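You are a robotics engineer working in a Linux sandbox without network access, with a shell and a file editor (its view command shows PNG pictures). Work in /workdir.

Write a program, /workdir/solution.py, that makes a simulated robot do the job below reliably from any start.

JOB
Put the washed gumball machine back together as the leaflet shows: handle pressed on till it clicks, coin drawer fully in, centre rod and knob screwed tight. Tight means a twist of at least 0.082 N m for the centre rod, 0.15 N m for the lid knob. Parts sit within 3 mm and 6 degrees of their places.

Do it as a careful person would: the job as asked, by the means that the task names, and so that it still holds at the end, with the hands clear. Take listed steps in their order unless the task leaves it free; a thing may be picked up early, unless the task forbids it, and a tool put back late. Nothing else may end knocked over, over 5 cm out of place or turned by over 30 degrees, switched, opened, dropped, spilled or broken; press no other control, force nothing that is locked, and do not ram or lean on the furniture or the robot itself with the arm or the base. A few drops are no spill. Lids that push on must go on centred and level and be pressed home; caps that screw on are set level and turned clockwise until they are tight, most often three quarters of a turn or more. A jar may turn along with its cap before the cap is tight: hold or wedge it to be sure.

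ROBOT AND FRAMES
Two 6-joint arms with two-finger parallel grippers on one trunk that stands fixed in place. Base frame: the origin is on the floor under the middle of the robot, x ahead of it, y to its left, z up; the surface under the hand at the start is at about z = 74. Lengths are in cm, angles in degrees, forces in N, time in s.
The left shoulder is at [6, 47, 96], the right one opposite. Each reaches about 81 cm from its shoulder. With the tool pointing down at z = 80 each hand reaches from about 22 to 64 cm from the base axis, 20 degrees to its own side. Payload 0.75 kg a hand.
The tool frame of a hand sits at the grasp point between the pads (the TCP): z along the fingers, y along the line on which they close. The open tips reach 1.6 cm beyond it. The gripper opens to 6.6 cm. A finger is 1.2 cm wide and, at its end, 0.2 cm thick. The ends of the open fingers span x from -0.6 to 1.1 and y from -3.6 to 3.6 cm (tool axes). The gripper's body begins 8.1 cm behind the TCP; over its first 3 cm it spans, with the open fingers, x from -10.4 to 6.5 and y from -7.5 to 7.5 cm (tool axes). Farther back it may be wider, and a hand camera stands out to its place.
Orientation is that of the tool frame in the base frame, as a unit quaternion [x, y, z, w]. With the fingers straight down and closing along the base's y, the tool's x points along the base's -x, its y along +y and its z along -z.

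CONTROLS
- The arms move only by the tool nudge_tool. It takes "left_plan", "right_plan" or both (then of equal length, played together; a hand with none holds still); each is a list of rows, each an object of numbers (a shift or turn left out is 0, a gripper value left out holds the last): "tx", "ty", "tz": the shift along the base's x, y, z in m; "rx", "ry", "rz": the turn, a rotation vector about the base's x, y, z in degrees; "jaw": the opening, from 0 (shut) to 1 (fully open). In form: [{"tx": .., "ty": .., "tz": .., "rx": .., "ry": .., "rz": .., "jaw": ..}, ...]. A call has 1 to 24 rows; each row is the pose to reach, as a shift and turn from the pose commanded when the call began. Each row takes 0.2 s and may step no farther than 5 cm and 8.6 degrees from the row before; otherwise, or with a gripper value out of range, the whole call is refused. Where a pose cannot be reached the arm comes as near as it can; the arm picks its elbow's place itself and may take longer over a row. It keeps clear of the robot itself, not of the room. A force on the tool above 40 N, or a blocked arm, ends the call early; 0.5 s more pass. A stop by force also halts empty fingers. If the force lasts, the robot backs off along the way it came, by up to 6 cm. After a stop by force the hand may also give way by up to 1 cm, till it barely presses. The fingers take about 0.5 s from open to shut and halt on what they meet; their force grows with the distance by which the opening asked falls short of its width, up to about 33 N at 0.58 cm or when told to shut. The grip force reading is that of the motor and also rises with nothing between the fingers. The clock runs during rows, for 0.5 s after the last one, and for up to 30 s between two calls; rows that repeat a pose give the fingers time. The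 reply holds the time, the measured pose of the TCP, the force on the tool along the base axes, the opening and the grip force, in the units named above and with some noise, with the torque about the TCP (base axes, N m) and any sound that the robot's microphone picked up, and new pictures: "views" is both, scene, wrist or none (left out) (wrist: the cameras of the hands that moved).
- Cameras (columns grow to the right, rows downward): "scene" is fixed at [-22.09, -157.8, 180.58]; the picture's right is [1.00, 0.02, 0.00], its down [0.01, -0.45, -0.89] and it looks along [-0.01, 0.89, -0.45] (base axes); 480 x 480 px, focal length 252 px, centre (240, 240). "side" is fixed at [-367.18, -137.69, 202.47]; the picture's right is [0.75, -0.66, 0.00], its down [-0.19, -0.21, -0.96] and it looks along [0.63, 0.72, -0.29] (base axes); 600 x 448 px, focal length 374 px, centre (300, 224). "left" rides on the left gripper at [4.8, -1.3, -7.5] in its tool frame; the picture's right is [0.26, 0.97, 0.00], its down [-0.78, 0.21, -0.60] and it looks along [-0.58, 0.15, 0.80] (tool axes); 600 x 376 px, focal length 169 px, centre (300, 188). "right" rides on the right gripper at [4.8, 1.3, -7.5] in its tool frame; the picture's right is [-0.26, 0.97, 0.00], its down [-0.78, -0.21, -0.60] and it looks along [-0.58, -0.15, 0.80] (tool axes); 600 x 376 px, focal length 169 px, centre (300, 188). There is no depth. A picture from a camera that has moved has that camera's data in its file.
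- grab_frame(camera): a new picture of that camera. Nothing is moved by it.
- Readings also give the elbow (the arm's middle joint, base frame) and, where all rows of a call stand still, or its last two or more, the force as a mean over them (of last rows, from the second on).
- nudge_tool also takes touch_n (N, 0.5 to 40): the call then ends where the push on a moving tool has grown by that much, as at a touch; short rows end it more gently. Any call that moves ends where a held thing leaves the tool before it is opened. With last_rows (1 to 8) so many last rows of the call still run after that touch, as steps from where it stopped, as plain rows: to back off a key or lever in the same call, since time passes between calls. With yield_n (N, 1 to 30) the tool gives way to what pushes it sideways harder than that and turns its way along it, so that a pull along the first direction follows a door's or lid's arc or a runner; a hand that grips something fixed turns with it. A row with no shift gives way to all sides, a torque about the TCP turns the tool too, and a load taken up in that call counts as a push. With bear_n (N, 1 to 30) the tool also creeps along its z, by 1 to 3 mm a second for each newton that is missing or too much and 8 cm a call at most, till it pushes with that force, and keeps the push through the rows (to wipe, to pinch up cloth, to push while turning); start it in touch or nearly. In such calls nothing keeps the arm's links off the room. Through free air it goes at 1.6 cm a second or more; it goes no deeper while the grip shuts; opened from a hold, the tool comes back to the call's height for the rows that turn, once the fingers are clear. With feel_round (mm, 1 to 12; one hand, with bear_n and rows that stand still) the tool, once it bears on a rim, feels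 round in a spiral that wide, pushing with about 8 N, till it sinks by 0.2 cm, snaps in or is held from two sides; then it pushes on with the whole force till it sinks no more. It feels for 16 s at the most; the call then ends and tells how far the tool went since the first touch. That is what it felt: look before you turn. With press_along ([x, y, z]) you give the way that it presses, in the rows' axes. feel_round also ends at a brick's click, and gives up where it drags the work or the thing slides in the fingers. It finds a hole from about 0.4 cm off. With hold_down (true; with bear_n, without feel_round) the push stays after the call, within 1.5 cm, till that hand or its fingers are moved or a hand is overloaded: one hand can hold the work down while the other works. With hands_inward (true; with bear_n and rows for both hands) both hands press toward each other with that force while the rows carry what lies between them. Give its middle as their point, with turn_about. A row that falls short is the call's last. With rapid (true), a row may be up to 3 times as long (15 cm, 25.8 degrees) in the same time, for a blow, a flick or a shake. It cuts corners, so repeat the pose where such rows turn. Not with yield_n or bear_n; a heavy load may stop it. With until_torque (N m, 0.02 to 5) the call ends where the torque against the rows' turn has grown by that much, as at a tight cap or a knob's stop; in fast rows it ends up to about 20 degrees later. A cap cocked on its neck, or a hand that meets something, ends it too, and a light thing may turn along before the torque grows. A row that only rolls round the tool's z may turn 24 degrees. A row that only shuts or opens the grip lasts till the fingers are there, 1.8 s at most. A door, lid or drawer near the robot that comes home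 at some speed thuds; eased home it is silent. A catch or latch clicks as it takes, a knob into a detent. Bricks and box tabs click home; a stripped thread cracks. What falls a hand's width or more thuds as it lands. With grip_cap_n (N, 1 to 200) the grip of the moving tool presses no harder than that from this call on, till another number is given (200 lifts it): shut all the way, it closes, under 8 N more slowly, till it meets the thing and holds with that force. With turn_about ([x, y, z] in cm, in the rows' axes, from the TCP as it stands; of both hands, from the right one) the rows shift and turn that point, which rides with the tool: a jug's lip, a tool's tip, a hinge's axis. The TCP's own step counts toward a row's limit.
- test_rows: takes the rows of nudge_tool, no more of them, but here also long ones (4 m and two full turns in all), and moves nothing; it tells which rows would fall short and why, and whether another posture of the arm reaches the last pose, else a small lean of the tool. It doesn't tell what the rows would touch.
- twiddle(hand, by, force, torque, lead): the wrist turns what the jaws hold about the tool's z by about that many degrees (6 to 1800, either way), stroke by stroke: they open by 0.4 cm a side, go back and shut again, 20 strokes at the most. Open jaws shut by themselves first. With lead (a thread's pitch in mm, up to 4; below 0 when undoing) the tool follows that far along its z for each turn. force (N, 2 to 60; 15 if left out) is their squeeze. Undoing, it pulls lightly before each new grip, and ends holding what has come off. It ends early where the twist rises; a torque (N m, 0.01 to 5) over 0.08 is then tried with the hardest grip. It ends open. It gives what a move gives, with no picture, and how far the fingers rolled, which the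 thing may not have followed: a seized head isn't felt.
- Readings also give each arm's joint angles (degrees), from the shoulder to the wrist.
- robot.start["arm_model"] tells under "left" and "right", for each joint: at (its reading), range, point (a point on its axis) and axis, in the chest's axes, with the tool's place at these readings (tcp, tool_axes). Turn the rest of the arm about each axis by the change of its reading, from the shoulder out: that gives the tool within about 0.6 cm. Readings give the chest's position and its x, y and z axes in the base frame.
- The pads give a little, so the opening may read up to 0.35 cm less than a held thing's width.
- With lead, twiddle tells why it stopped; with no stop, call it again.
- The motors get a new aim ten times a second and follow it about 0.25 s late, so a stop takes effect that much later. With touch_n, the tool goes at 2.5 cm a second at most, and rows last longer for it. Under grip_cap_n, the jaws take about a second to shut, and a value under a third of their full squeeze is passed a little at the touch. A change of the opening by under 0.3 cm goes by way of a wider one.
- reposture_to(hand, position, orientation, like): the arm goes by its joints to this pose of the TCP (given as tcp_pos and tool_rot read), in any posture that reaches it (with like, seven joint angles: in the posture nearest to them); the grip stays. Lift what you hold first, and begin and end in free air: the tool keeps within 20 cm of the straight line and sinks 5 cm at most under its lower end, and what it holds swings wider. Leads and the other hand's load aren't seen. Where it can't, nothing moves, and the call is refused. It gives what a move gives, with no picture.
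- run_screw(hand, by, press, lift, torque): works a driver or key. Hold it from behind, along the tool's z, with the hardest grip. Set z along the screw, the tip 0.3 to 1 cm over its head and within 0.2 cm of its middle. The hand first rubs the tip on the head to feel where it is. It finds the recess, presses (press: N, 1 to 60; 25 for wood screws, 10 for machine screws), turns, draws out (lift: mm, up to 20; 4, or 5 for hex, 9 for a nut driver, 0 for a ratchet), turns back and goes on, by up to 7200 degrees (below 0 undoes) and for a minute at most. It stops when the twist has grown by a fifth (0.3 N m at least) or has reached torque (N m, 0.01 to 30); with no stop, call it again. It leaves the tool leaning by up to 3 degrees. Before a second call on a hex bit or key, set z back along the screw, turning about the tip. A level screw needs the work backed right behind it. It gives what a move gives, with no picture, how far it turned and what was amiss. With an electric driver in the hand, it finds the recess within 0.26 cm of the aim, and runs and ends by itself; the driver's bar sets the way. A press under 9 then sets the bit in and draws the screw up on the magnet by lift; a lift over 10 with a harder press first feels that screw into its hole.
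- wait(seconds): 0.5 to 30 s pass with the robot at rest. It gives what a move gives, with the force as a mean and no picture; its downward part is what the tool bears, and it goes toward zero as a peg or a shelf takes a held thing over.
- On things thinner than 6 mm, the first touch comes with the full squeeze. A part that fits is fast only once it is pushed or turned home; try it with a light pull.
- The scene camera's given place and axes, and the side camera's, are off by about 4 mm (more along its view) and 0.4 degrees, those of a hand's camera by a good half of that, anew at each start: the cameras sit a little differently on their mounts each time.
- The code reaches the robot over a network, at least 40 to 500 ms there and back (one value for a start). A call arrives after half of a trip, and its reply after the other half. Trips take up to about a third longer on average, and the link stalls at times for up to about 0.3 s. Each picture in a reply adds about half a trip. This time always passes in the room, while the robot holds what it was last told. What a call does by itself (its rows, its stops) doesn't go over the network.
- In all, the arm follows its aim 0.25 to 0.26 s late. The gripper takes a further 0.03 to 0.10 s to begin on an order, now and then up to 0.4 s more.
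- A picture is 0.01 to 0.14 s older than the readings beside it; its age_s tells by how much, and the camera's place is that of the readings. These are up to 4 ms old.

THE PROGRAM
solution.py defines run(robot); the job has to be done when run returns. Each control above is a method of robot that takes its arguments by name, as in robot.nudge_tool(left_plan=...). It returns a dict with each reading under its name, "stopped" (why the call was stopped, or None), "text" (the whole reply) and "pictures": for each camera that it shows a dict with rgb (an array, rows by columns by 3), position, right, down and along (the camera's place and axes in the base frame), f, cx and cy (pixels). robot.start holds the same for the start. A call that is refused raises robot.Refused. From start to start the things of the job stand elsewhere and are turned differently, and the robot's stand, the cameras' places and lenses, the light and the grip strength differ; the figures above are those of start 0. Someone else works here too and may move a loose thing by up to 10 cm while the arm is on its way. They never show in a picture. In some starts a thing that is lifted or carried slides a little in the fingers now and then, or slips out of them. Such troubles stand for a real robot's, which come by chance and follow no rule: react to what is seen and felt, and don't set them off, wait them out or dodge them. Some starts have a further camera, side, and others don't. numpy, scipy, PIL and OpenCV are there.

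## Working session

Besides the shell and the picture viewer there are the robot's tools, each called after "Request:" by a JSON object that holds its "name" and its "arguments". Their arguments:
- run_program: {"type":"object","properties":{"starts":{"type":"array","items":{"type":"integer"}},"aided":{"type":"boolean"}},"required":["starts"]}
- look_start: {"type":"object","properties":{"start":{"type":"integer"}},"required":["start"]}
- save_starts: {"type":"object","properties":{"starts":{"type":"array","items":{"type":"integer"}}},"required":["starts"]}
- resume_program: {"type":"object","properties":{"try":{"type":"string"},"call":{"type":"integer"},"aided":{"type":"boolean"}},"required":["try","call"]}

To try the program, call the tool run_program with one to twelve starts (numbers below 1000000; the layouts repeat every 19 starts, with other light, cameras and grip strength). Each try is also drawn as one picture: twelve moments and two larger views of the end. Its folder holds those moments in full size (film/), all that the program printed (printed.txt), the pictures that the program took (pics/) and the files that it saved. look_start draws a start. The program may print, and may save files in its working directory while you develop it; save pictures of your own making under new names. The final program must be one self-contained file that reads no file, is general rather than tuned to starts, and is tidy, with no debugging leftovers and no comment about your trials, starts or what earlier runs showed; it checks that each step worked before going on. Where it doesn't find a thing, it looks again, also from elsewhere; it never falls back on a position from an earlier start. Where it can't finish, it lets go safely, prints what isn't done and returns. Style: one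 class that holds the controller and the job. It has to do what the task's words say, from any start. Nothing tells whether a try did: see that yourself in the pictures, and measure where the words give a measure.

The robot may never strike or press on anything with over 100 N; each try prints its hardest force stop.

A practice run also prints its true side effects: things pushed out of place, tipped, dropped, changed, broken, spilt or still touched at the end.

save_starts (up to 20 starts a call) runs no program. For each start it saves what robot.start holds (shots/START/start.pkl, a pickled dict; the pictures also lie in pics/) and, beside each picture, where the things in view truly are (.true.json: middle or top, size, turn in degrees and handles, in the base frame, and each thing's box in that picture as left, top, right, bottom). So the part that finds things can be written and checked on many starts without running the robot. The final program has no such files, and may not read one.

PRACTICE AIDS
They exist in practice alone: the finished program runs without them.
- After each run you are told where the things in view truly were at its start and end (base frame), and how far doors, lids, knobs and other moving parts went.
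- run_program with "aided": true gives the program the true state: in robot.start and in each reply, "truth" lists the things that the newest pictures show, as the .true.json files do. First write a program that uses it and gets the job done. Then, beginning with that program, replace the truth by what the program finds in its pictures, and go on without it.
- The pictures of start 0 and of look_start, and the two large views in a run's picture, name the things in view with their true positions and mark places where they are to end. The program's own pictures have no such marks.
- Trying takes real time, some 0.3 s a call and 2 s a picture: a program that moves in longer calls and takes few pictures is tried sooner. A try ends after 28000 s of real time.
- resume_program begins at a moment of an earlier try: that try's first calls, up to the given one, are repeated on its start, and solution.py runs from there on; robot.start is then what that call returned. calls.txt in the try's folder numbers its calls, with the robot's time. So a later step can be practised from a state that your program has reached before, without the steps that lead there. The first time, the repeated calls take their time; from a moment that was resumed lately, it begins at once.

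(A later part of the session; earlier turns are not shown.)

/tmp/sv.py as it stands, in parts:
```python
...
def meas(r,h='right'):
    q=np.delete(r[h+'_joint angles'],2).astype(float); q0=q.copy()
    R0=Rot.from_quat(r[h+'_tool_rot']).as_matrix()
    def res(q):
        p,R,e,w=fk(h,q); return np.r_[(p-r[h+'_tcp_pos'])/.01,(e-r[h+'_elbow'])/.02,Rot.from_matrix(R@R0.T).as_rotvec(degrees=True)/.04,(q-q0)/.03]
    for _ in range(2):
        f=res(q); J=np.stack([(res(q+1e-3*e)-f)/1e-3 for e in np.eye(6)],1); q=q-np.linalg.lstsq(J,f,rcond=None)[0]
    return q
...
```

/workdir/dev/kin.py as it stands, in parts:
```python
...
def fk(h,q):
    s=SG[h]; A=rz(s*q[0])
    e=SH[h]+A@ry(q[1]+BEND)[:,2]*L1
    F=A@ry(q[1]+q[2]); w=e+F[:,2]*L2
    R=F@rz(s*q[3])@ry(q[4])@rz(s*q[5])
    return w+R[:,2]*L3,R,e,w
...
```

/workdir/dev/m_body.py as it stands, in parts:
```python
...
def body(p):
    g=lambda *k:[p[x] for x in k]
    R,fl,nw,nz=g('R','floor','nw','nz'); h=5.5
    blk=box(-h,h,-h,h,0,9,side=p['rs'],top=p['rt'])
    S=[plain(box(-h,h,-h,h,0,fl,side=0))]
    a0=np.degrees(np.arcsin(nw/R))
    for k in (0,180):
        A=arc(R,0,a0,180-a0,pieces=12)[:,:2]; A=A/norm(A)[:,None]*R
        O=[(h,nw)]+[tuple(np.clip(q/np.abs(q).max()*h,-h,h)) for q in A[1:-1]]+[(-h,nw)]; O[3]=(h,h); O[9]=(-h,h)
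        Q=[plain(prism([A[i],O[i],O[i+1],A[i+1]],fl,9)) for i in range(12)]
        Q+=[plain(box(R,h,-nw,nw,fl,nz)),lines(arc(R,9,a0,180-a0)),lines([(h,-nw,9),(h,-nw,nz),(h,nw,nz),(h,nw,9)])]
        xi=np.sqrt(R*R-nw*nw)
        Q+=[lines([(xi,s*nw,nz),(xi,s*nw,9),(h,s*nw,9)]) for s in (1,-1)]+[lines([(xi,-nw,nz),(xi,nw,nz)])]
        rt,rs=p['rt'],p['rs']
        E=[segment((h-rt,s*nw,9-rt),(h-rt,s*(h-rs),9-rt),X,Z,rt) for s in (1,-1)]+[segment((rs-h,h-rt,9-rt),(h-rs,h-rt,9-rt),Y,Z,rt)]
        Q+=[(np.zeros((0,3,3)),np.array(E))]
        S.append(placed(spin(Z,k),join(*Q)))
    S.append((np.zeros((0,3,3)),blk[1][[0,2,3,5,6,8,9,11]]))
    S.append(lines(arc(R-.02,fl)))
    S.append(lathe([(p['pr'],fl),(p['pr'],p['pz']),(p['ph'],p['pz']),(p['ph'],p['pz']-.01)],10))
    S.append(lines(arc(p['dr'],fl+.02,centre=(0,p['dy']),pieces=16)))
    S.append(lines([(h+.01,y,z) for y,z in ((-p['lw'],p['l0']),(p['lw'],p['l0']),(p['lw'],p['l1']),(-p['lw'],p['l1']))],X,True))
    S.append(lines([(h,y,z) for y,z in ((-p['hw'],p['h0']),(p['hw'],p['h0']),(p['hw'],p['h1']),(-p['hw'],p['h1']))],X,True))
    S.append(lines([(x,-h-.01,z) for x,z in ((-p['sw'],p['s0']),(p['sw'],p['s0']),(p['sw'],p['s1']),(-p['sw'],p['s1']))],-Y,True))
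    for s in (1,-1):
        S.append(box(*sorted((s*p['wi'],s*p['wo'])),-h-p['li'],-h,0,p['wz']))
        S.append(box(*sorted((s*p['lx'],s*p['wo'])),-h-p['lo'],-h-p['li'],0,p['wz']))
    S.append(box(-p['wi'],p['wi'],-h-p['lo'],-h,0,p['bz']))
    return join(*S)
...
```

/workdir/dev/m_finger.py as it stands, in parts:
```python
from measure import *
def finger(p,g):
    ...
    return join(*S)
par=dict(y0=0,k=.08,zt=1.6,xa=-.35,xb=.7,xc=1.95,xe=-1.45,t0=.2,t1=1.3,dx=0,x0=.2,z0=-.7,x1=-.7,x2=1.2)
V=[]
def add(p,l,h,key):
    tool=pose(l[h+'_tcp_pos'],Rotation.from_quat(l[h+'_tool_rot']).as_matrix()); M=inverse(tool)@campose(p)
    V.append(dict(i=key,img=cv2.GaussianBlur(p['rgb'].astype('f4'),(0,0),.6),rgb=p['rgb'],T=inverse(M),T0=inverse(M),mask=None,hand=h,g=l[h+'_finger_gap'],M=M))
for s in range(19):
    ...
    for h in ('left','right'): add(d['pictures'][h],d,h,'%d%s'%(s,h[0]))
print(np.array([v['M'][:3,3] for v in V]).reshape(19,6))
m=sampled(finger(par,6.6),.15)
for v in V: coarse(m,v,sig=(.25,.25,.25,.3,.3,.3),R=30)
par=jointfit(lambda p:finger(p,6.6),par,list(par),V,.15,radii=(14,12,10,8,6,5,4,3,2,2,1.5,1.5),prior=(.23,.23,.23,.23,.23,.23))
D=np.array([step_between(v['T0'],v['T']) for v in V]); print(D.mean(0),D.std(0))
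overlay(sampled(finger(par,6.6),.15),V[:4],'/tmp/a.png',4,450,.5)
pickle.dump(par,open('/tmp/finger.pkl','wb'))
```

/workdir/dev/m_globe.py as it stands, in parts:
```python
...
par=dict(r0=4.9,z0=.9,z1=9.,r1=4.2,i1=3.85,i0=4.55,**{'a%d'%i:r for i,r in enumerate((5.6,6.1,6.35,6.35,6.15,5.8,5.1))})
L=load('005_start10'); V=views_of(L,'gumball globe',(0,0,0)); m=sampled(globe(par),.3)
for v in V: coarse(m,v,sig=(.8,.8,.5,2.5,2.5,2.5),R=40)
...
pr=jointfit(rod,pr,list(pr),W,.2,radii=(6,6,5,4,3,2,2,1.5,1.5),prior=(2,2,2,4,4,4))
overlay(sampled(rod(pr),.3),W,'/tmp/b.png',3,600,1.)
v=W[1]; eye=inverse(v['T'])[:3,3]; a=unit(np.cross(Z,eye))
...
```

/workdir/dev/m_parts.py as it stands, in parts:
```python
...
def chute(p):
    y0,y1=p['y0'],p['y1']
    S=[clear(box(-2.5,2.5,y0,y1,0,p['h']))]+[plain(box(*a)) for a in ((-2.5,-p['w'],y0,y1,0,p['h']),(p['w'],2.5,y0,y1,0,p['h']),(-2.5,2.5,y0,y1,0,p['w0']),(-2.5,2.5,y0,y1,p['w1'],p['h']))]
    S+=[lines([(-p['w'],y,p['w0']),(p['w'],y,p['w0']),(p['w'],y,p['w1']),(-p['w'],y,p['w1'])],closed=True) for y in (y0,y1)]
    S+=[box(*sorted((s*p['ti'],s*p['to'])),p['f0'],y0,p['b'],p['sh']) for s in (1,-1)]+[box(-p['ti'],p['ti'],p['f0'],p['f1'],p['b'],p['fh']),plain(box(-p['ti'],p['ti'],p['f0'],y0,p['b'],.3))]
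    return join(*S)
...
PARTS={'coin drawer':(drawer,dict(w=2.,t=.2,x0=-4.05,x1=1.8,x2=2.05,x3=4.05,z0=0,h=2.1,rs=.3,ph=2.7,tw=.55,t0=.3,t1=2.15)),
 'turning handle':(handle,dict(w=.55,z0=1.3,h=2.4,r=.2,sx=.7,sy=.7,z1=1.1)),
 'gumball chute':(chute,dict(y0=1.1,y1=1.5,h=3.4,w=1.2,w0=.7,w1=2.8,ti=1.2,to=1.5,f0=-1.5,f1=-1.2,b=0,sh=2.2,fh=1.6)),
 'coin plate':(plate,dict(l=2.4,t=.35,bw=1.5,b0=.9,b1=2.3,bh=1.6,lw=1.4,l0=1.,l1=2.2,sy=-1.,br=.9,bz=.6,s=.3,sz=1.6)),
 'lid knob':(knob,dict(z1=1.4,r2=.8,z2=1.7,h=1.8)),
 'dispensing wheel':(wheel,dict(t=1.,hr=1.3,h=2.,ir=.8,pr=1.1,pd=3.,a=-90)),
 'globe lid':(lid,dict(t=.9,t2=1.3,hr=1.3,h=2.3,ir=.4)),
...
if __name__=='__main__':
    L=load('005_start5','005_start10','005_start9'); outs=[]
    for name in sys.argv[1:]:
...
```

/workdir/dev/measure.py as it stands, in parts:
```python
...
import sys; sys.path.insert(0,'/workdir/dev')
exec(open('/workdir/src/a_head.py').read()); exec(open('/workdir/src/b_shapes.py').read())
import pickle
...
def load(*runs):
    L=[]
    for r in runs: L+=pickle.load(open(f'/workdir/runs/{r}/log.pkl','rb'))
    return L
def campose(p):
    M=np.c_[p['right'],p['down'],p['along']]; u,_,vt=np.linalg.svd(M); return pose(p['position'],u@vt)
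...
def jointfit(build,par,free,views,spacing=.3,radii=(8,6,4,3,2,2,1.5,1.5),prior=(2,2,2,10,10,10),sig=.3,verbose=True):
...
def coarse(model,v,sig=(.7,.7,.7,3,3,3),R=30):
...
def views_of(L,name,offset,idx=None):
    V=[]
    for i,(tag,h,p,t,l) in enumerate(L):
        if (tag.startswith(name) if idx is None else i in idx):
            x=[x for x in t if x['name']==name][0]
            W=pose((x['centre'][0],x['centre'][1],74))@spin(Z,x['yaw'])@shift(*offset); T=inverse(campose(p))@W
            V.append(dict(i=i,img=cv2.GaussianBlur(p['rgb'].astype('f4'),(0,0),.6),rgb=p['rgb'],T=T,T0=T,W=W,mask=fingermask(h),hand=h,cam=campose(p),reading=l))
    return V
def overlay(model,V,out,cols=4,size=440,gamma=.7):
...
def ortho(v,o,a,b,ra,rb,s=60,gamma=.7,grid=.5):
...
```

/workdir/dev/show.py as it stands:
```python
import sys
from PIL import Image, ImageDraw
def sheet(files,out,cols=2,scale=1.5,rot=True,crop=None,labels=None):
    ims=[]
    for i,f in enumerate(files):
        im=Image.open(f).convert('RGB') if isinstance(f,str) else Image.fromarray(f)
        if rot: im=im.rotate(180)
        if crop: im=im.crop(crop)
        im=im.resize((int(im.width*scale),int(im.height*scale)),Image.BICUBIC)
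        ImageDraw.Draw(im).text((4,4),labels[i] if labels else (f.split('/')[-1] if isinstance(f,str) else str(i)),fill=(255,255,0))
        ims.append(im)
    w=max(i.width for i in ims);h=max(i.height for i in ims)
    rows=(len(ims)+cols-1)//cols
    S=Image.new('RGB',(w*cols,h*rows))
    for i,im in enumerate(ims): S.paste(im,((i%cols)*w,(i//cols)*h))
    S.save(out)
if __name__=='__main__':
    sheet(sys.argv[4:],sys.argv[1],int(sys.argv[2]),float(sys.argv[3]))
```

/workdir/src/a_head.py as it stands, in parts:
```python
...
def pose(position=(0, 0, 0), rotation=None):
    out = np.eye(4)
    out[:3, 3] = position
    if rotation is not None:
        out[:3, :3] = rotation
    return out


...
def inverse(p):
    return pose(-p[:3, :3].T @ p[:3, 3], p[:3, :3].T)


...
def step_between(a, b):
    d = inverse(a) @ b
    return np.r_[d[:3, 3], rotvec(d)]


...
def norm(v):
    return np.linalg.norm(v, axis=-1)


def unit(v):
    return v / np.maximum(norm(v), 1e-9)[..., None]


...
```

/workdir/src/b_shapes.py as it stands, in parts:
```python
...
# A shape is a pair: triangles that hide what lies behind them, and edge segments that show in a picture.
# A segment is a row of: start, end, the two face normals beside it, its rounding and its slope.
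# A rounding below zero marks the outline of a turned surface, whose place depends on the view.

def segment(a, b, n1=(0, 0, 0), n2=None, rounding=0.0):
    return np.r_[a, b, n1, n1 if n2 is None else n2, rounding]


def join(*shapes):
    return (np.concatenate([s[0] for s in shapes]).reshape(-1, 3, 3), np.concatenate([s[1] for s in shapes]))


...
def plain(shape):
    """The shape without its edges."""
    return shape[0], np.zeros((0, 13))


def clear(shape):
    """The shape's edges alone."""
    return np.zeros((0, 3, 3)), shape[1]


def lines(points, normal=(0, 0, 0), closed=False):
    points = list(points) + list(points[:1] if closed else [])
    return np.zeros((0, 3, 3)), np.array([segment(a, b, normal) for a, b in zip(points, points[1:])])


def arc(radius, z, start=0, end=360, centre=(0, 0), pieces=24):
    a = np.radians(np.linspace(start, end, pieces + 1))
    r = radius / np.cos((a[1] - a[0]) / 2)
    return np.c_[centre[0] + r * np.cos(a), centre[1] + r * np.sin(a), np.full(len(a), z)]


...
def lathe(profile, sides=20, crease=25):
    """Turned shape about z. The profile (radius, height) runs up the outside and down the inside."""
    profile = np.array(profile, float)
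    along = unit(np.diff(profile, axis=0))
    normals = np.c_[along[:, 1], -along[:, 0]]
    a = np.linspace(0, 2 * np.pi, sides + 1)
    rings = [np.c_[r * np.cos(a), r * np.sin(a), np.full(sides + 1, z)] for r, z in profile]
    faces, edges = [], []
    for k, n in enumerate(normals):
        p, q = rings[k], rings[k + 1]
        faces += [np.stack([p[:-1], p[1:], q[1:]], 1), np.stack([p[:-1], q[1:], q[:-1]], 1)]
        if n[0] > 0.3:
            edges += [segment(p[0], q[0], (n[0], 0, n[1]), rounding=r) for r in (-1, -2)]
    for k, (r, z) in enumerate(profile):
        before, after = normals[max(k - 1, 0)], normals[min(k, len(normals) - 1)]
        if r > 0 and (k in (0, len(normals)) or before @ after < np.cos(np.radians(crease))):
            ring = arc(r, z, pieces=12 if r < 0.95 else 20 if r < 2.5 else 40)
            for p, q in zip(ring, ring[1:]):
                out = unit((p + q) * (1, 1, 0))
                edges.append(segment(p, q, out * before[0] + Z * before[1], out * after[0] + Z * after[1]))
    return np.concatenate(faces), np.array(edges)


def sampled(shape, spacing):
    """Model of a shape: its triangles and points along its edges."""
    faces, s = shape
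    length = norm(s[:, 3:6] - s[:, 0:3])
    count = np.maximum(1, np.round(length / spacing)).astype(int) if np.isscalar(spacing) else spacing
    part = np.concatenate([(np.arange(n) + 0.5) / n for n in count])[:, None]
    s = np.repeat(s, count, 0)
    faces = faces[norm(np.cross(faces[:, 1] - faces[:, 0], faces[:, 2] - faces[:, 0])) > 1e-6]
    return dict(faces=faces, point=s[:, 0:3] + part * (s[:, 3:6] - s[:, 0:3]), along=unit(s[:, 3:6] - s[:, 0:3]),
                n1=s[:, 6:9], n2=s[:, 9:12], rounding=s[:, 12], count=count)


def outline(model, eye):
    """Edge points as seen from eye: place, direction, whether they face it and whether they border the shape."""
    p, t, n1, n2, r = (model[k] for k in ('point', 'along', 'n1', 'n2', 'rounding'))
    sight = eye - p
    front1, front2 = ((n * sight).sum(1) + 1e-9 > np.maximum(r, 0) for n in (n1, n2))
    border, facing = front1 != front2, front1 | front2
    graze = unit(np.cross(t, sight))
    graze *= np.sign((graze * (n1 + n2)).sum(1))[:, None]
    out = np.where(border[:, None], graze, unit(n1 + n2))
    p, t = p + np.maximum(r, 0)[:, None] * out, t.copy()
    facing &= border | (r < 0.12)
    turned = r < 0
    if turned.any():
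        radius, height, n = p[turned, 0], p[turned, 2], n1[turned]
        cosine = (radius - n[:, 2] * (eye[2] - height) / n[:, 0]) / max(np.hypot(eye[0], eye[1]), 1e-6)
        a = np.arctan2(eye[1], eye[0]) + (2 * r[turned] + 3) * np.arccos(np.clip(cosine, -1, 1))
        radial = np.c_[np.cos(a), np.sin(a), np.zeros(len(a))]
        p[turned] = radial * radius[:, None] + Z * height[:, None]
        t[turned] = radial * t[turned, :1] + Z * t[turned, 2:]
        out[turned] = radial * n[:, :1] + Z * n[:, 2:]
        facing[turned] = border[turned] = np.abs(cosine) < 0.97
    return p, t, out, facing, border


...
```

View /tmp/a.png

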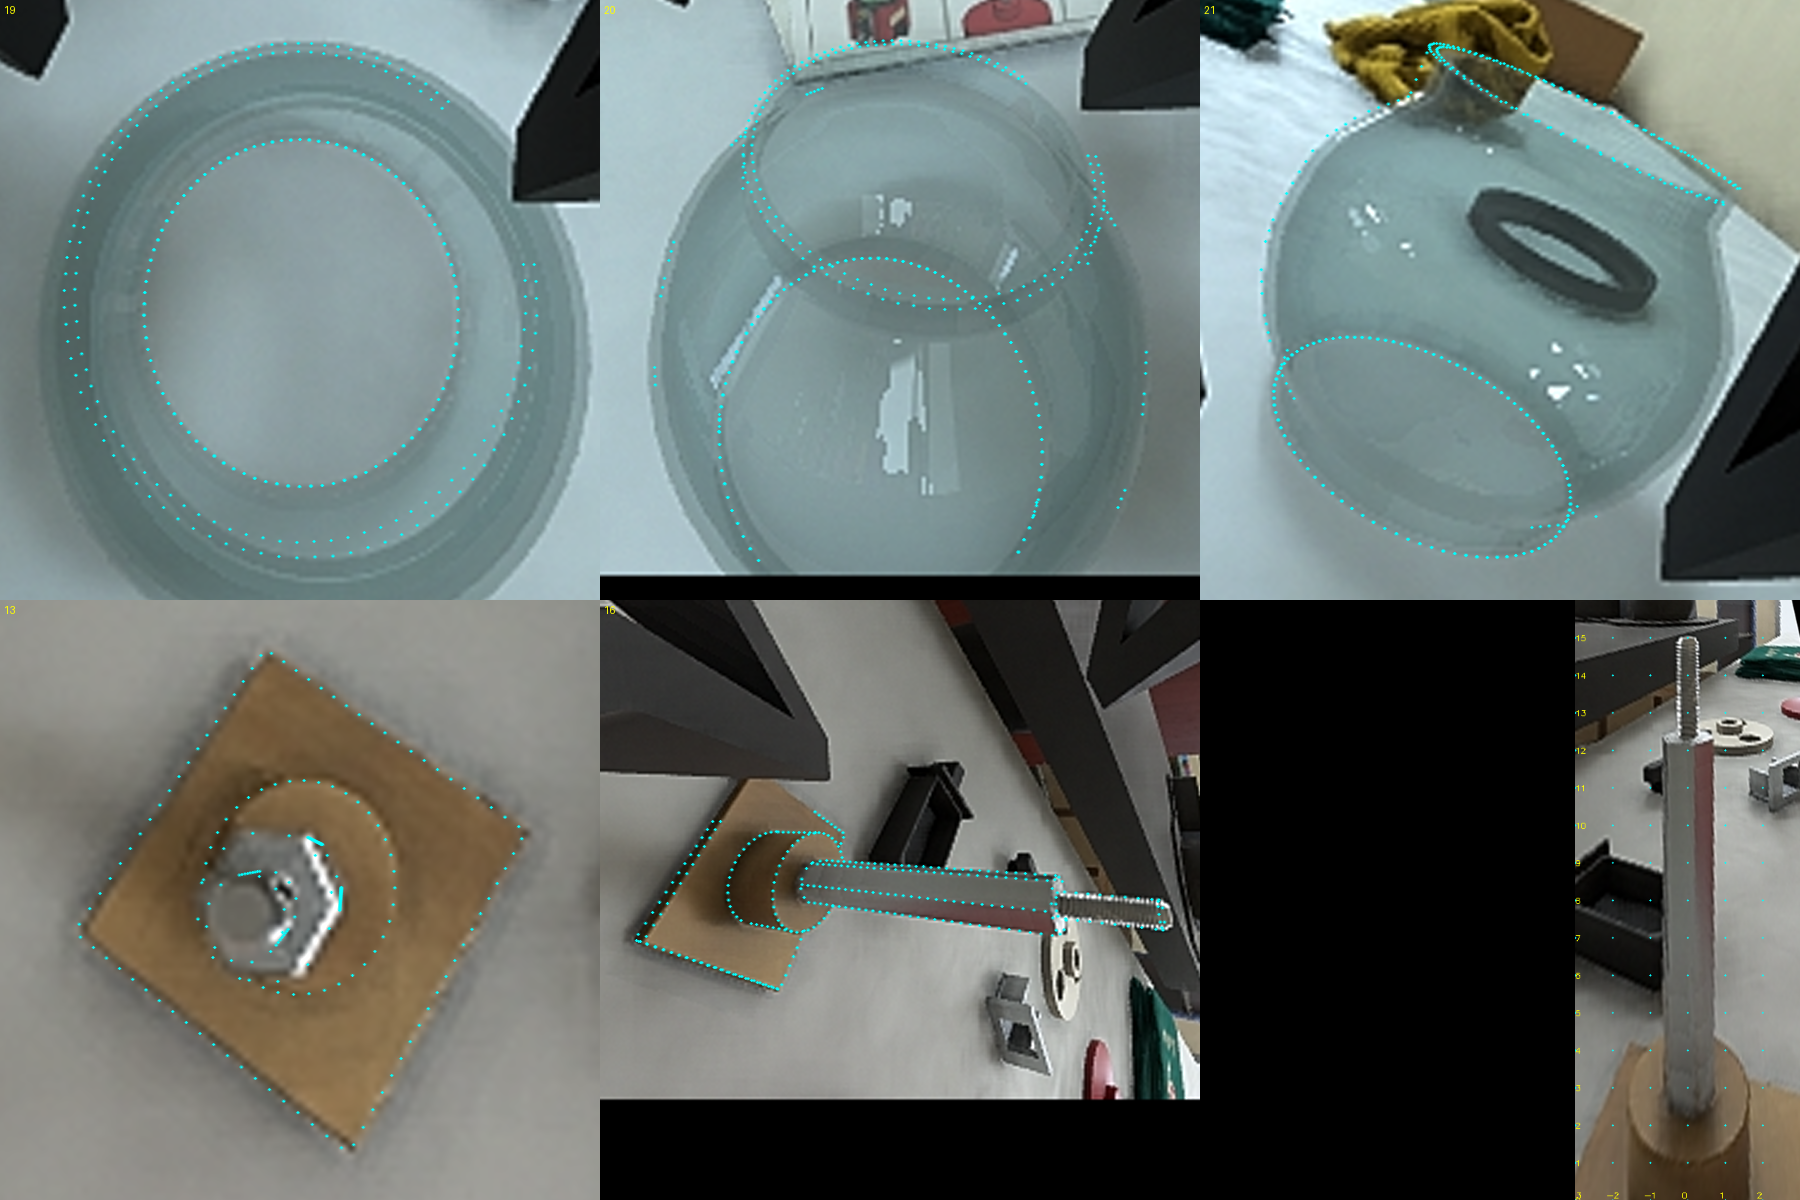

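```bash
cd /workdir && export OMP_NUM_THREADS=1 && cat >> /tmp/sv.py <<'E'
print('----')
def jac(q,h='right'):
    p,R,_,_=fk(h,q); J=[]
    for e in np.eye(6):
        p1,R1,_,_=fk(h,q+e*1e-3); J.append(np.r_[(p1-p)/100,Rot.from_matrix(R1@R.T).as_rotvec()]/np.radians(1e-3))
    return np.array(J).T
im=np.full((900,1800,3),255,np.uint8)
for si,s in enumerate((0,1,2)):
    L=pickle.load(open(f'/workdir/runs/007_start{s}/servo.pkl','rb'))
    C=np.array([l[0] for l in L]); M=np.array([meas(l[1]) for l in L]); n=len(L)//2
    T=np.array([jac(m).T@np.r_[l[1]['right_contact_force'],l[1]['right_moment']] for m,l in zip(M,L)])
    for k in (0,1):
        sl=slice(k*n,k*n+n); out=[]
        for j in range(6):
            a=np.polyfit(T[sl,j],(M-C)[sl,j],1); out.append('%.2f %.2f (%.2f) t%.2f..%.2f'%(a[0],a[1],np.std(np.polyval(a,T[sl,j])-(M-C)[sl,j]),T[sl,j].min(),T[sl,j].max()))
        print(s,k,' | '.join(out))
    print('q6',M[n,4])
    for j in range(6):
        sc=[2.5,7,3.5,.6,.6,.4][j]
        for i,(t,e) in enumerate(zip(T[:,j],(M-C)[:,j])): cv2.circle(im,(int(j*300+150+t/sc*140),int(si*300+150-e/[.5,2.5,1.5,1,1,1][j]*140)),2,(255,0,0) if i<n else (0,0,255),-1)
        cv2.line(im,(j*300,si*300+150),(j*300+290,si*300+150),(0,0,0)); cv2.line(im,(j*300+150,si*300),(j*300+150,si*300+290),(0,0,0))
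cv2.imwrite('/tmp/a.png',cv2.resize(im,None,fx=.7,fy=.7,interpolation=cv2.INTER_AREA))
E
python /tmp/sv.py | sed -n '/----/,$p'
```

```text
----
0 0 0.32 -0.04 (0.12) t-0.73..0.73 | 0.19 1.02 (0.52) t-3.01..3.13 | 0.10 0.38 (0.18) t-5.38..5.85 | 0.55 -0.04 (0.16) t-0.47..0.44 | 0.09 -0.00 (0.31) t-3.04..3.04 | 2.34 -0.03 (0.17) t-0.09..0.11
0 1 0.14 0.00 (0.16) t-1.20..0.90 | 0.22 0.58 (0.36) t-2.32..3.94 | 0.14 0.31 (0.15) t-4.07..5.05 | 1.53 -0.14 (0.55) t-0.14..0.15 | 0.11 0.21 (0.25) t-1.93..2.36 | 2.62 0.14 (0.62) t-0.15..0.16
q6 15.850200138549031
1 0 0.30 0.02 (0.14) t-0.68..1.02 | 0.18 1.21 (0.49) t-2.72..3.47 | 0.07 0.38 (0.32) t-5.58..5.28 | 0.59 0.00 (0.14) t-0.37..0.55 | 0.07 0.00 (0.29) t-4.12..3.01 | 2.58 -0.03 (0.19) t-0.08..0.07
1 1 0.01 -0.04 (0.17) t-0.93..1.00 | 0.21 0.58 (0.29) t-2.57..3.29 | 0.14 0.35 (0.17) t-3.79..3.97 | 2.80 0.14 (0.75) t-0.17..0.14 | 0.09 0.13 (0.24) t-1.74..1.92 | 5.74 -0.11 (0.81) t-0.13..0.09
q6 16.095256921975547
2 0 0.31 -0.02 (0.13) t-0.77..0.65 | 0.22 1.12 (0.51) t-2.69..3.36 | 0.08 0.18 (0.18) t-4.58..5.61 | 0.48 0.05 (0.16) t-0.46..0.36 | 0.07 0.14 (0.28) t-3.02..3.35 | 2.63 -0.03 (0.20) t-0.09..0.08
2 1 0.07 0.02 (0.17) t-1.18..1.09 | 0.25 0.63 (0.34) t-2.28..3.78 | 0.13 0.28 (0.14) t-3.59..3.87 | 3.41 0.04 (0.59) t-0.14..0.17 | 0.11 0.20 (0.24) t-1.89..1.83 | 2.58 -0.03 (0.71) t-0.12..0.11
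q6 15.671044382984173
```

View /tmp/a.png

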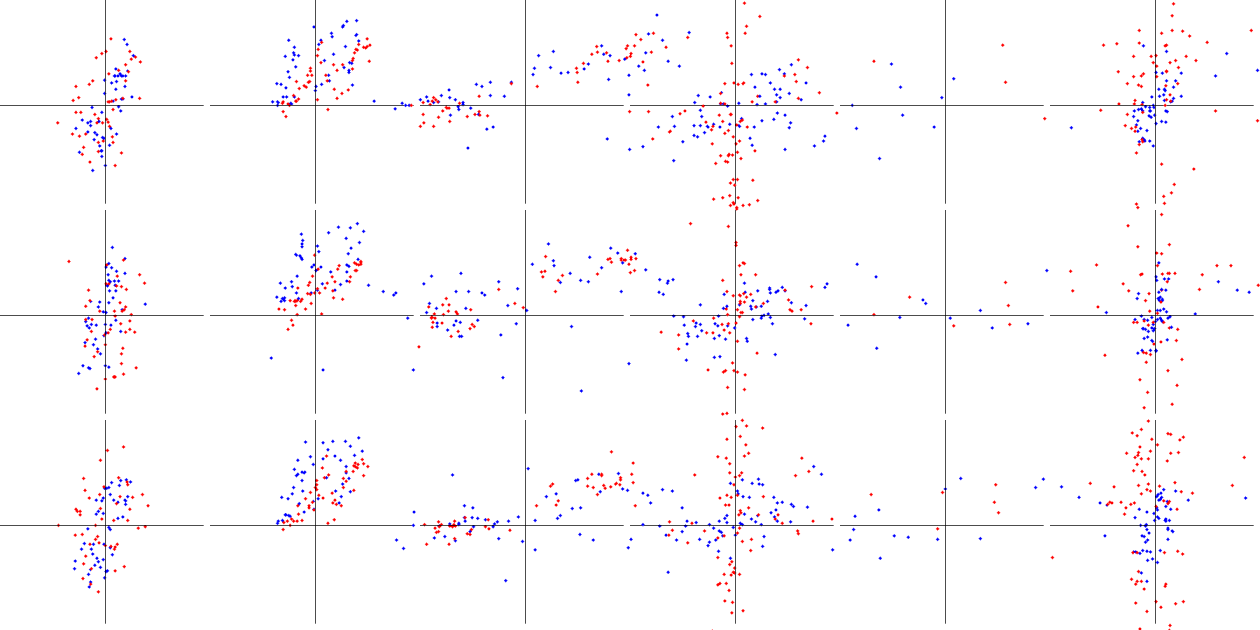

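```bash
cd /workdir && export OMP_NUM_THREADS=1 && cat >> /tmp/sv.py <<'E'
print('====')
for s in (0,2):
    L=pickle.load(open(f'/workdir/runs/007_start{s}/servo.pkl','rb'))
    C=np.array([l[0] for l in L]); M=np.array([meas(l[1]) for l in L]); n=len(L)//2
    W=np.array([np.r_[l[1]['right_contact_force'],l[1]['right_moment']] for l in L])
    for k in (0,1):
        sl=slice(k*n,k*n+n); A=np.c_[(M-C)[sl],np.ones(n)]
        x=np.linalg.lstsq(A,W[sl],rcond=None)[0]; print(s,k,'W std',W[sl].std(0),'res',(A@x-W[sl]).std(0))
        A=np.c_[W[sl],np.ones(n)]; x=np.linalg.lstsq(A,(M-C)[sl],rcond=None)[0]; print('   e std',(M-C)[sl].std(0),'res',(A@x-(M-C)[sl]).std(0))
for i in range(0,32,2): print((M-C)[i],W[i])
E
python /tmp/sv.py | sed -n '/====/,$p'
```

```text
====
0 0 W std [6.05 5.93 3.6  0.27 0.32 0.05] res [2.42 2.34 1.27 0.12 0.13 0.03]
   e std [0.17 0.65 0.38 0.21 0.35 0.2 ] res [0.09 0.11 0.15 0.14 0.14 0.14]
0 1 W std [5.11 2.94 5.21 0.18 0.36 0.05] res [1.94 1.44 1.48 0.1  0.21 0.03]
   e std [0.17 0.56 0.45 0.57 0.3  0.65] res [0.12 0.14 0.13 0.46 0.18 0.52]
2 0 W std [5.63 5.87 3.23 0.22 0.26 0.05] res [2.79 3.3  1.51 0.14 0.14 0.03]
   e std [0.17 0.64 0.29 0.19 0.3  0.23] res [0.1  0.11 0.15 0.14 0.15 0.16]
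2 1 W std [5.03 2.74 4.62 0.16 0.29 0.05] res [1.9  1.08 1.55 0.11 0.19 0.04]
   e std [0.17 0.54 0.38 0.63 0.27 0.74] res [0.16 0.12 0.12 0.52 0.19 0.65]
[ 0.12  0.05 -0.11  0.04  0.37  0.16] [ 0.3   2.    6.3  -0.22  0.25 -0.01]
[-0.15  0.12  0.08  0.07 -0.12 -0.26] [-0.6  -0.2   4.2   0.18 -0.33  0.05]
[-0.22  0.24  0.05 -0.01 -0.15 -0.29] [ 0.6  -2.    3.5   0.14 -0.28  0.06]
[-0.32  0.25  0.1   0.02 -0.34 -0.36] [ 1.6   0.4   4.1   0.08 -0.18  0.03]
[-0.1   0.41  0.25  0.    0.25 -0.05] [-4.2  -5.    1.1  -0.06  0.19  0.03]
[0.13 0.72 0.52 0.02 0.44 0.17] [-10.1  -12.2   -2.3   -0.1    0.22  -0.01]
[0.11 1.05 0.34 0.21 0.44 0.16] [-9.5  -8.7  -3.2   0.04  0.11 -0.07]
[0.19 1.34 0.56 0.1  0.27 0.07] [-5.5  -5.7  -3.6  -0.15  0.26 -0.02]
[0.13 1.65 0.68 0.29 0.28 0.04] [-1.9  -1.2  -2.9  -0.22  0.35 -0.05]
[0.2  1.88 0.79 0.23 0.29 0.05] [-3.7  -2.7  -5.9  -0.24  0.34 -0.05]
[ 0.12  2.14  0.48  0.28  0.48 -0.15] [ 1.    1.   -3.8  -0.22  0.3  -0.06]
[-0.12  2.09  0.3   0.09  0.   -0.38] [ 7.    7.7  -1.3  -0.22  0.09 -0.02]
[-0.29  1.75  0.02 -0.01 -0.1  -0.58] [ 7.    6.1  -0.6   0.21 -0.35  0.04]
[-0.02  1.42 -0.   -0.26 -0.25 -0.28] [ 8.1   8.8   2.2   0.04 -0.13  0.09]
[-0.19  1.13  0.11 -0.18 -0.34 -0.  ] [ 3.5   3.1   0.8   0.25 -0.3   0.06]
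[-0.1   0.86 -0.2  -0.21 -0.04  0.13] [ 1.2   0.3   1.    0.25 -0.26  0.03]
```

```bash
cd /workdir && export OMP_NUM_THREADS=1 && cat > dev/m_finger2.py <<'E'
from measure import *
np.seterr(all='ignore')
exec(open('/workdir/dev/m_finger.py').read().split('par=dict')[0].replace('from measure import *',''))
par=pickle.load(open('/tmp/finger.pkl','rb')); print(par)
L=load('006_start17')
for rng_ in (range(9,16),range(16,23)):
    V=[]
    for i in rng_:
        tag,h,p,t,l=L[i]
        tool=pose(l[h+'_tcp_pos'],Rotation.from_quat(l[h+'_tool_rot']).as_matrix()); M=inverse(tool)@campose(p)
        V.append(dict(i=i,img=cv2.GaussianBlur(p['rgb'].astype('f4'),(0,0),.6),rgb=p['rgb'],T=inverse(M),T0=inverse(M),mask=None,hand=h,g=l[h+'_finger_gap'],M=M))
    v=V[-1]; m=sampled(finger(par,v['g']),.15); coarse(m,v,sig=(.25,.25,.25,.3,.3,.3),R=30)
    jointfit(lambda p:finger(p,v['g']),par,[],[v],.15,radii=(8,6,5,4,3,2,2,1.5,1.5),prior=(.23,.23,.23,.23,.23,.23),verbose=False)
    print('mount err',step_between(v['T0'],v['T']))
    for w in V[::-1][1:]:
        # fit each finger's shift only
        out=[]
        for s in (0,1):
            sh=finger(par,w['g']); n=len(sh[1])//2; one=(sh[0],sh[1][s*n:s*n+n])
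            w['T']=w['T0']=v['T']
            jointfit(lambda p:one,{},[],[w],.15,radii=(6,5,4,3,2,2,1.5,1.5),prior=(.001,.3,.001,.001,.001,.001),verbose=False)
            out.append(step_between(v['T'],w['T'])[1])
        print(w['g'],np.round(out,3))
sheet([L[i][2]['rgb'] for i in (9,11,13,16,18,20)],'/tmp/a.png',3,1,False)
E
python dev/m_finger2.py
```

```text
{'y0': np.float64(-0.0923607476414799), 'k': np.float64(0.09729113311461386), 'zt': np.float64(1.2744897401506734), 'xa': np.float64(0.05321238467340125), 'xb': np.float64(0.9438911410951103), 'xc': np.float64(1.98355422411977), 'xe': np.float64(-1.834904280560775), 't0': np.float64(0.38716567260318197), 't1': np.float64(1.3466788234315947), 'dx': np.float64(0.054228462362245905), 'x0': np.float64(0.4142186137119823), 'z0': np.float64(-0.42761420917921156), 'x1': np.float64(-0.8658934600346858), 'x2': np.float64(1.115030968850951)}
mount err [ 0.06 -0.1  -0.01  0.06  0.03  0.05]
5.28 [ 0.02 -0.03]
3.99 [ 0.04 -0.04]
2.98 [ 0.06 -0.06]
1.97 [ 0.05 -0.08]
1.0 [ 0.01 -0.09]
0.0 [-0.1 -0. ]
mount err [ 0.17 -0.09 -0.01 -0.1   0.06 -0.17]
5.3 [ 0.03 -0.03]
4.0 [ 0.04 -0.04]
3.0 [ 0.06 -0.06]
2.01 [ 0.07 -0.07]
0.99 [ 0.09 -0.02]
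0.0 [-0.    0.09]
```

View /tmp/a.png

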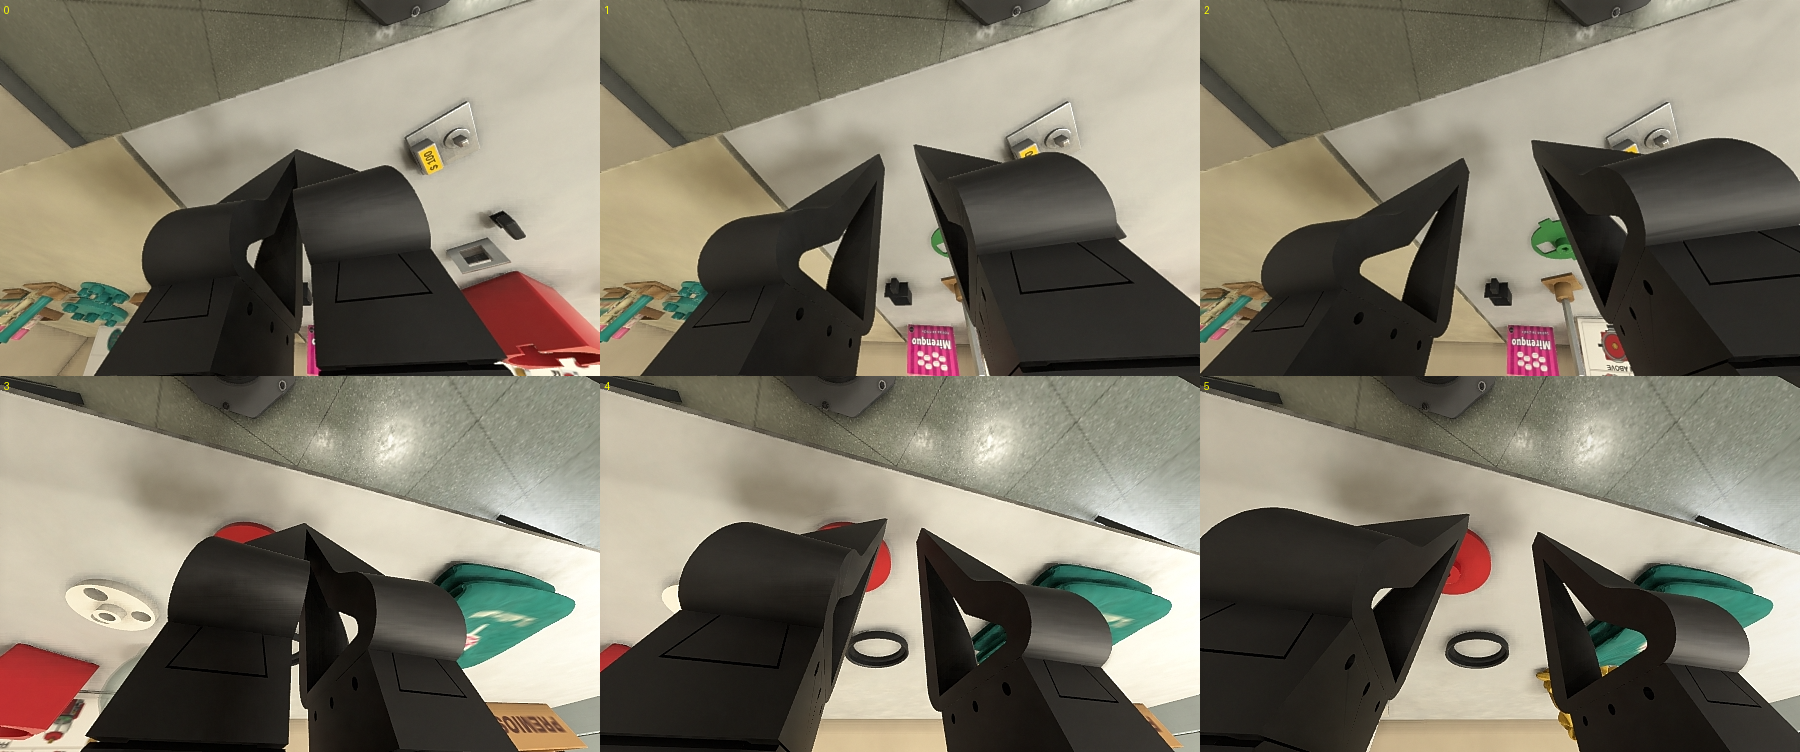

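```bash
cd /workdir && export OMP_NUM_THREADS=1 && python - <<'E'
import re
s=open('src/b_shapes.py').read()
s=s.replace('''# A segment is a row of: start, end, the two face normals beside it, its rounding and its slope.
''','''# A segment is a row of: start, end, the two face normals beside it, and its rounding.
''')
old=s[s.index("    for k, (r, z) in enumerate(profile):\n        before"):s.index("def sampled")]
new='''    for k, (r, z) in enumerate(profile):
        before, after = normals[max(k - 1, 0)], normals[min(k, len(normals) - 1)]
        soft = SOFT * (0 < k < len(normals) and before @ after > np.cos(np.radians(crease)))
        inset = soft * unit(before + after)
        ring = arc(r - inset[0], z - inset[1], pieces=12 if r < 0.95 else 20 if r < 2.5 else 40)
        for p, q in zip(ring, ring[1:]) if r > 0 else ():
            out = unit((p + q) * (1, 1, 0))
            edges.append(segment(p, q, out * before[0] + Z * before[1], out * after[0] + Z * after[1], soft))
    return np.concatenate(faces), np.array(edges)


'''
s=s.replace(old,new)
s=s.replace("def segment(a, b","SOFT = 0.12  # an edge this round shows only where it borders the shape\n\n\ndef segment(a, b",1)
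s=s.replace("facing &= border | (r < 0.12)","facing &= border | (r < SOFT)")
s=s.replace('''        radius, height, n = p[turned, 0], p[turned, 2], n1[turned]
        cosine = (radius - n[:, 2] * (eye[2] - height) / n[:, 0]) / max(np.hypot(eye[0], eye[1]), 1e-6)
        a = np.arctan2(eye[1], eye[0]) + (2 * r[turned] + 3) * np.arccos(np.clip(cosine, -1, 1))
        radial = np.c_[np.cos(a), np.sin(a), np.zeros(len(a))]
        p[turned] = radial * radius[:, None] + Z * height[:, None]
        t[turned] = radial * t[turned, :1] + Z * t[turned, 2:]
        out[turned] = radial * n[:, :1] + Z * n[:, 2:]
        facing[turned] = border[turned] = np.abs(cosine) < 0.97
''','''        axis, radial, radius = n2[turned], unit(n1[turned] - n2[turned] * dot(n1, n2)[turned, None]), model['radius'][turned]
        centre = p[turned] - radial * radius[:, None]
        rise, slope = dot(eye - centre, axis), dot(n1, n2)[turned]
        toward = eye - centre - axis * rise[:, None]
        cosine = (radius - rise * slope / np.sqrt(1 - slope ** 2)) / np.maximum(norm(toward), 1e-6)
        a = ((2 * r[turned] + 3) * np.arccos(np.clip(cosine, -1, 1)))[:, None]
        side = unit(toward) * np.cos(a) + np.cross(axis, unit(toward)) * np.sin(a)
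        p[turned] = centre + side * radius[:, None]
        t[turned] = side * dot(t[turned], radial)[:, None] + axis * dot(t[turned], axis)[:, None]
        out[turned] = side * np.sqrt(1 - slope ** 2)[:, None] + axis * slope[:, None]
        facing[turned] = border[turned] = np.abs(cosine) < 0.99
''')
s=s.replace("edges += [segment(p[0], q[0], (n[0], 0, n[1]), rounding=r) for r in (-1, -2)]","edges += [segment(p[0], q[0], (n[0], 0, n[1]), Z, r, profile[k:k + 2, 0]) for r in (-1, -2)]")
s=s.replace("def segment(a, b, n1=(0, 0, 0), n2=None, rounding=0.0):\n    return np.r_[a, b, n1, n1 if n2 is None else n2, rounding]","def segment(a, b, n1=(0, 0, 0), n2=None, rounding=0.0, radii=(0, 0)):\n    return np.r_[a, b, n1, n1 if n2 is None else n2, rounding, radii]")
s=s.replace("np.zeros((0, 13))","np.zeros((0, 15))")
s=s.replace("rounding=s[:, 12], count=count)","rounding=s[:, 12], count=count,\n                radius=s[:, 13] + part[:, 0] * (s[:, 14] - s[:, 13]))")
s=s.replace("# A rounding below zero marks the outline of a turned surface, whose place depends on the view.","# A rounding below zero marks the outline of a turned surface, whose place depends on the view;\n# such a row holds the surface's normal, its axis and the radii at both ends.")
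s=s.replace("def clear(shape)","def wire(shape)")
open('src/b_shapes.py','w').write(s)
s=open('src/a_head.py').read()
s=s.replace("def unit(v):","def dot(a, b):\n    return (a * b).sum(-1)\n\n\ndef unit(v):")
open('src/a_head.py','w').write(s)
E
sed -i 's/clear(box/wire(box/' dev/m_parts.py; sed -i 's/(np.zeros((0,3,3)),np.array(E))/(np.zeros((0,3,3)),np.array(E))/' dev/m_body.py
cat > dev/m_more.py <<'E'
from measure import *
np.seterr(all='ignore')
from m_parts import *
def globe(p):
    prof=[(p['r0'],0),(p['r0'],p['z0'])]+[(p['a%d'%i],z) for i,z in enumerate((2.3,3.5,4.7,5.9,7.3))]+[(p['r1'],p['z1']),(p['r1'],10)]
    s=lathe(prof,crease=89); e=s[1]; keep=(e[:,12]!=0)
    return join((np.zeros((0,3,3)),e[keep]),lines(arc(p['r0'],0,pieces=32)),lines(arc(p['r1'],10,pieces=32)),lines(arc(p['i1'],10,pieces=32)))
par=dict(r0=4.8,z0=1.,z1=9.,r1=4.2,i1=3.9,**{'a%d'%i:r for i,r in enumerate((5.7,6.25,6.4,6.2,5.6))})
L=load('005_start10'); V=views_of(L,'gumball globe',(0,0,0)); m=sampled(globe(par),.3)
for v in V: coarse(m,v,sig=(.8,.8,.5,2.5,2.5,2.5),R=40)
par=jointfit(globe,par,list(par),V,.2,radii=(8,6,6,5,4,3,2,2,1.5,1.5),prior=(2,2,2,4,4,4),sig=.15)
overlay(sampled(globe(par),.3),V,'/tmp/a.png',3,600,1.3)
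f,par=PARTS['dispensing wheel']; par=dict(t=1.,hr=1.39,h=1.97,ir=.83,pr=1.09,pd=2.93,a=0); V=views_of(L,'dispensing wheel',(0,0,0))
m=sampled(f(par),.2)
for v in V: coarse(m,v,sig=(.8,.8,.5,2.5,2.5,2.5),R=40)
print([[x['yaw'] for x in L[v['i']][3] if x['name']=='dispensing wheel'] for v in V])
ims=[ortho(v,(0,0,1),X,Y,(-5,5),(-5,5),45,1,1) for v in V]
sheet(ims,'/tmp/b.png',4,1,False)
cv2.imwrite('/tmp/a.png',np.vstack([cv2.imread('/tmp/a.png'),cv2.imread('/tmp/b.png')]))
exec(open('/workdir/dev/m_finger.py').read().replace("par=dict(y0=0,k=.08,zt=1.6,xa=-.35,xb=.7,xc=1.95,xe=-1.45,t0=.2,t1=1.3,dx=0,x0=.2,z0=-.7,x1=-.7,x2=1.2)","par=dict(y0=0.005,k=.097,zt=1.56,xa=-.09,xb=.83,xc=1.92,xe=-2.07,t0=.4,t1=1.42,dx=0.05,x0=.28,z0=-.21,x1=-1.07,x2=1.02)").replace("list(par),V","[k for k in par if k not in ('zt','y0')],V").replace("print(np.array","(np.array").replace("/tmp/a.png","/tmp/c.png").replace("14,12,10,8,6,5,","5,"))
print(np.array([v['M'] for v in V[1::2]]).mean(0).round(4).tolist())
E
python dev/m_more.py
```

```text
r0=4.790(0.009) z0=1.342(0.027) z1=9.919(0.020) r1=4.037(0.012) i1=4.030(0.012) a0=5.679(0.023) a1=6.196(0.016) a2=6.357(0.014) a3=6.105(0.014) a4=5.285(0.017)
669/0.58/0.45 565/0.70/0.30 516/0.78/0.38
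[[22.0], [22.0], [22.0], [22.0]]
k=0.097(0.002) xa=-0.086(0.036) xb=0.829(0.037) xc=1.926(0.253) xe=-2.072(0.041) t0=0.407(0.037) t1=1.446(0.037) dx=0.060(0.163) x0=0.286(0.036) z0=-0.197(0.012) x1=-1.074(0.040) x2=1.034(0.036)
222/0.88/0.07 222/0.88/0.05 222/0.92/0.07 222/0.91/0.06 222/0.93/0.07 222/0.93/0.06 222/0.92/0.07 222/0.92/0.05 222/0.89/0.09 222/0.90/0.06 222/0.90/0.06 222/0.90/0.09 222/0.93/0.06 222/0.92/0.06 222/0.87/0.09 222/0.88/0.08 222/0.93/0.06 222/0.94/0.05 222/0.86/0.10 222/0.92/0.10 222/0.93/0.08 222/0.92/0.04 222/0.89/0.08 222/0.90/0.06 222/0.89/0.07 222/0.89/0.09 222/0.93/0.10 222/0.89/0.07 222/0.96/0.08 222/0.92/0.07 222/0.92/0.08 222/0.81/0.10 222/0.91/0.07 222/0.92/0.05 222/0.95/0.09 222/0.94/0.06 222/0.90/0.08 222/0.89/0.06
[ 0.   -0.01 -0.02  0.03 -0.01  0.04] [0.2  0.14 0.22 0.15 0.17 0.15]
[[-0.2563, -0.7757, -0.5767, 4.7721], [0.9666, -0.2056, -0.1531, 1.2488], [0.0002, -0.5967, 0.8025, -7.5058], [0.0, 0.0, 0.0, 1.0]]
```

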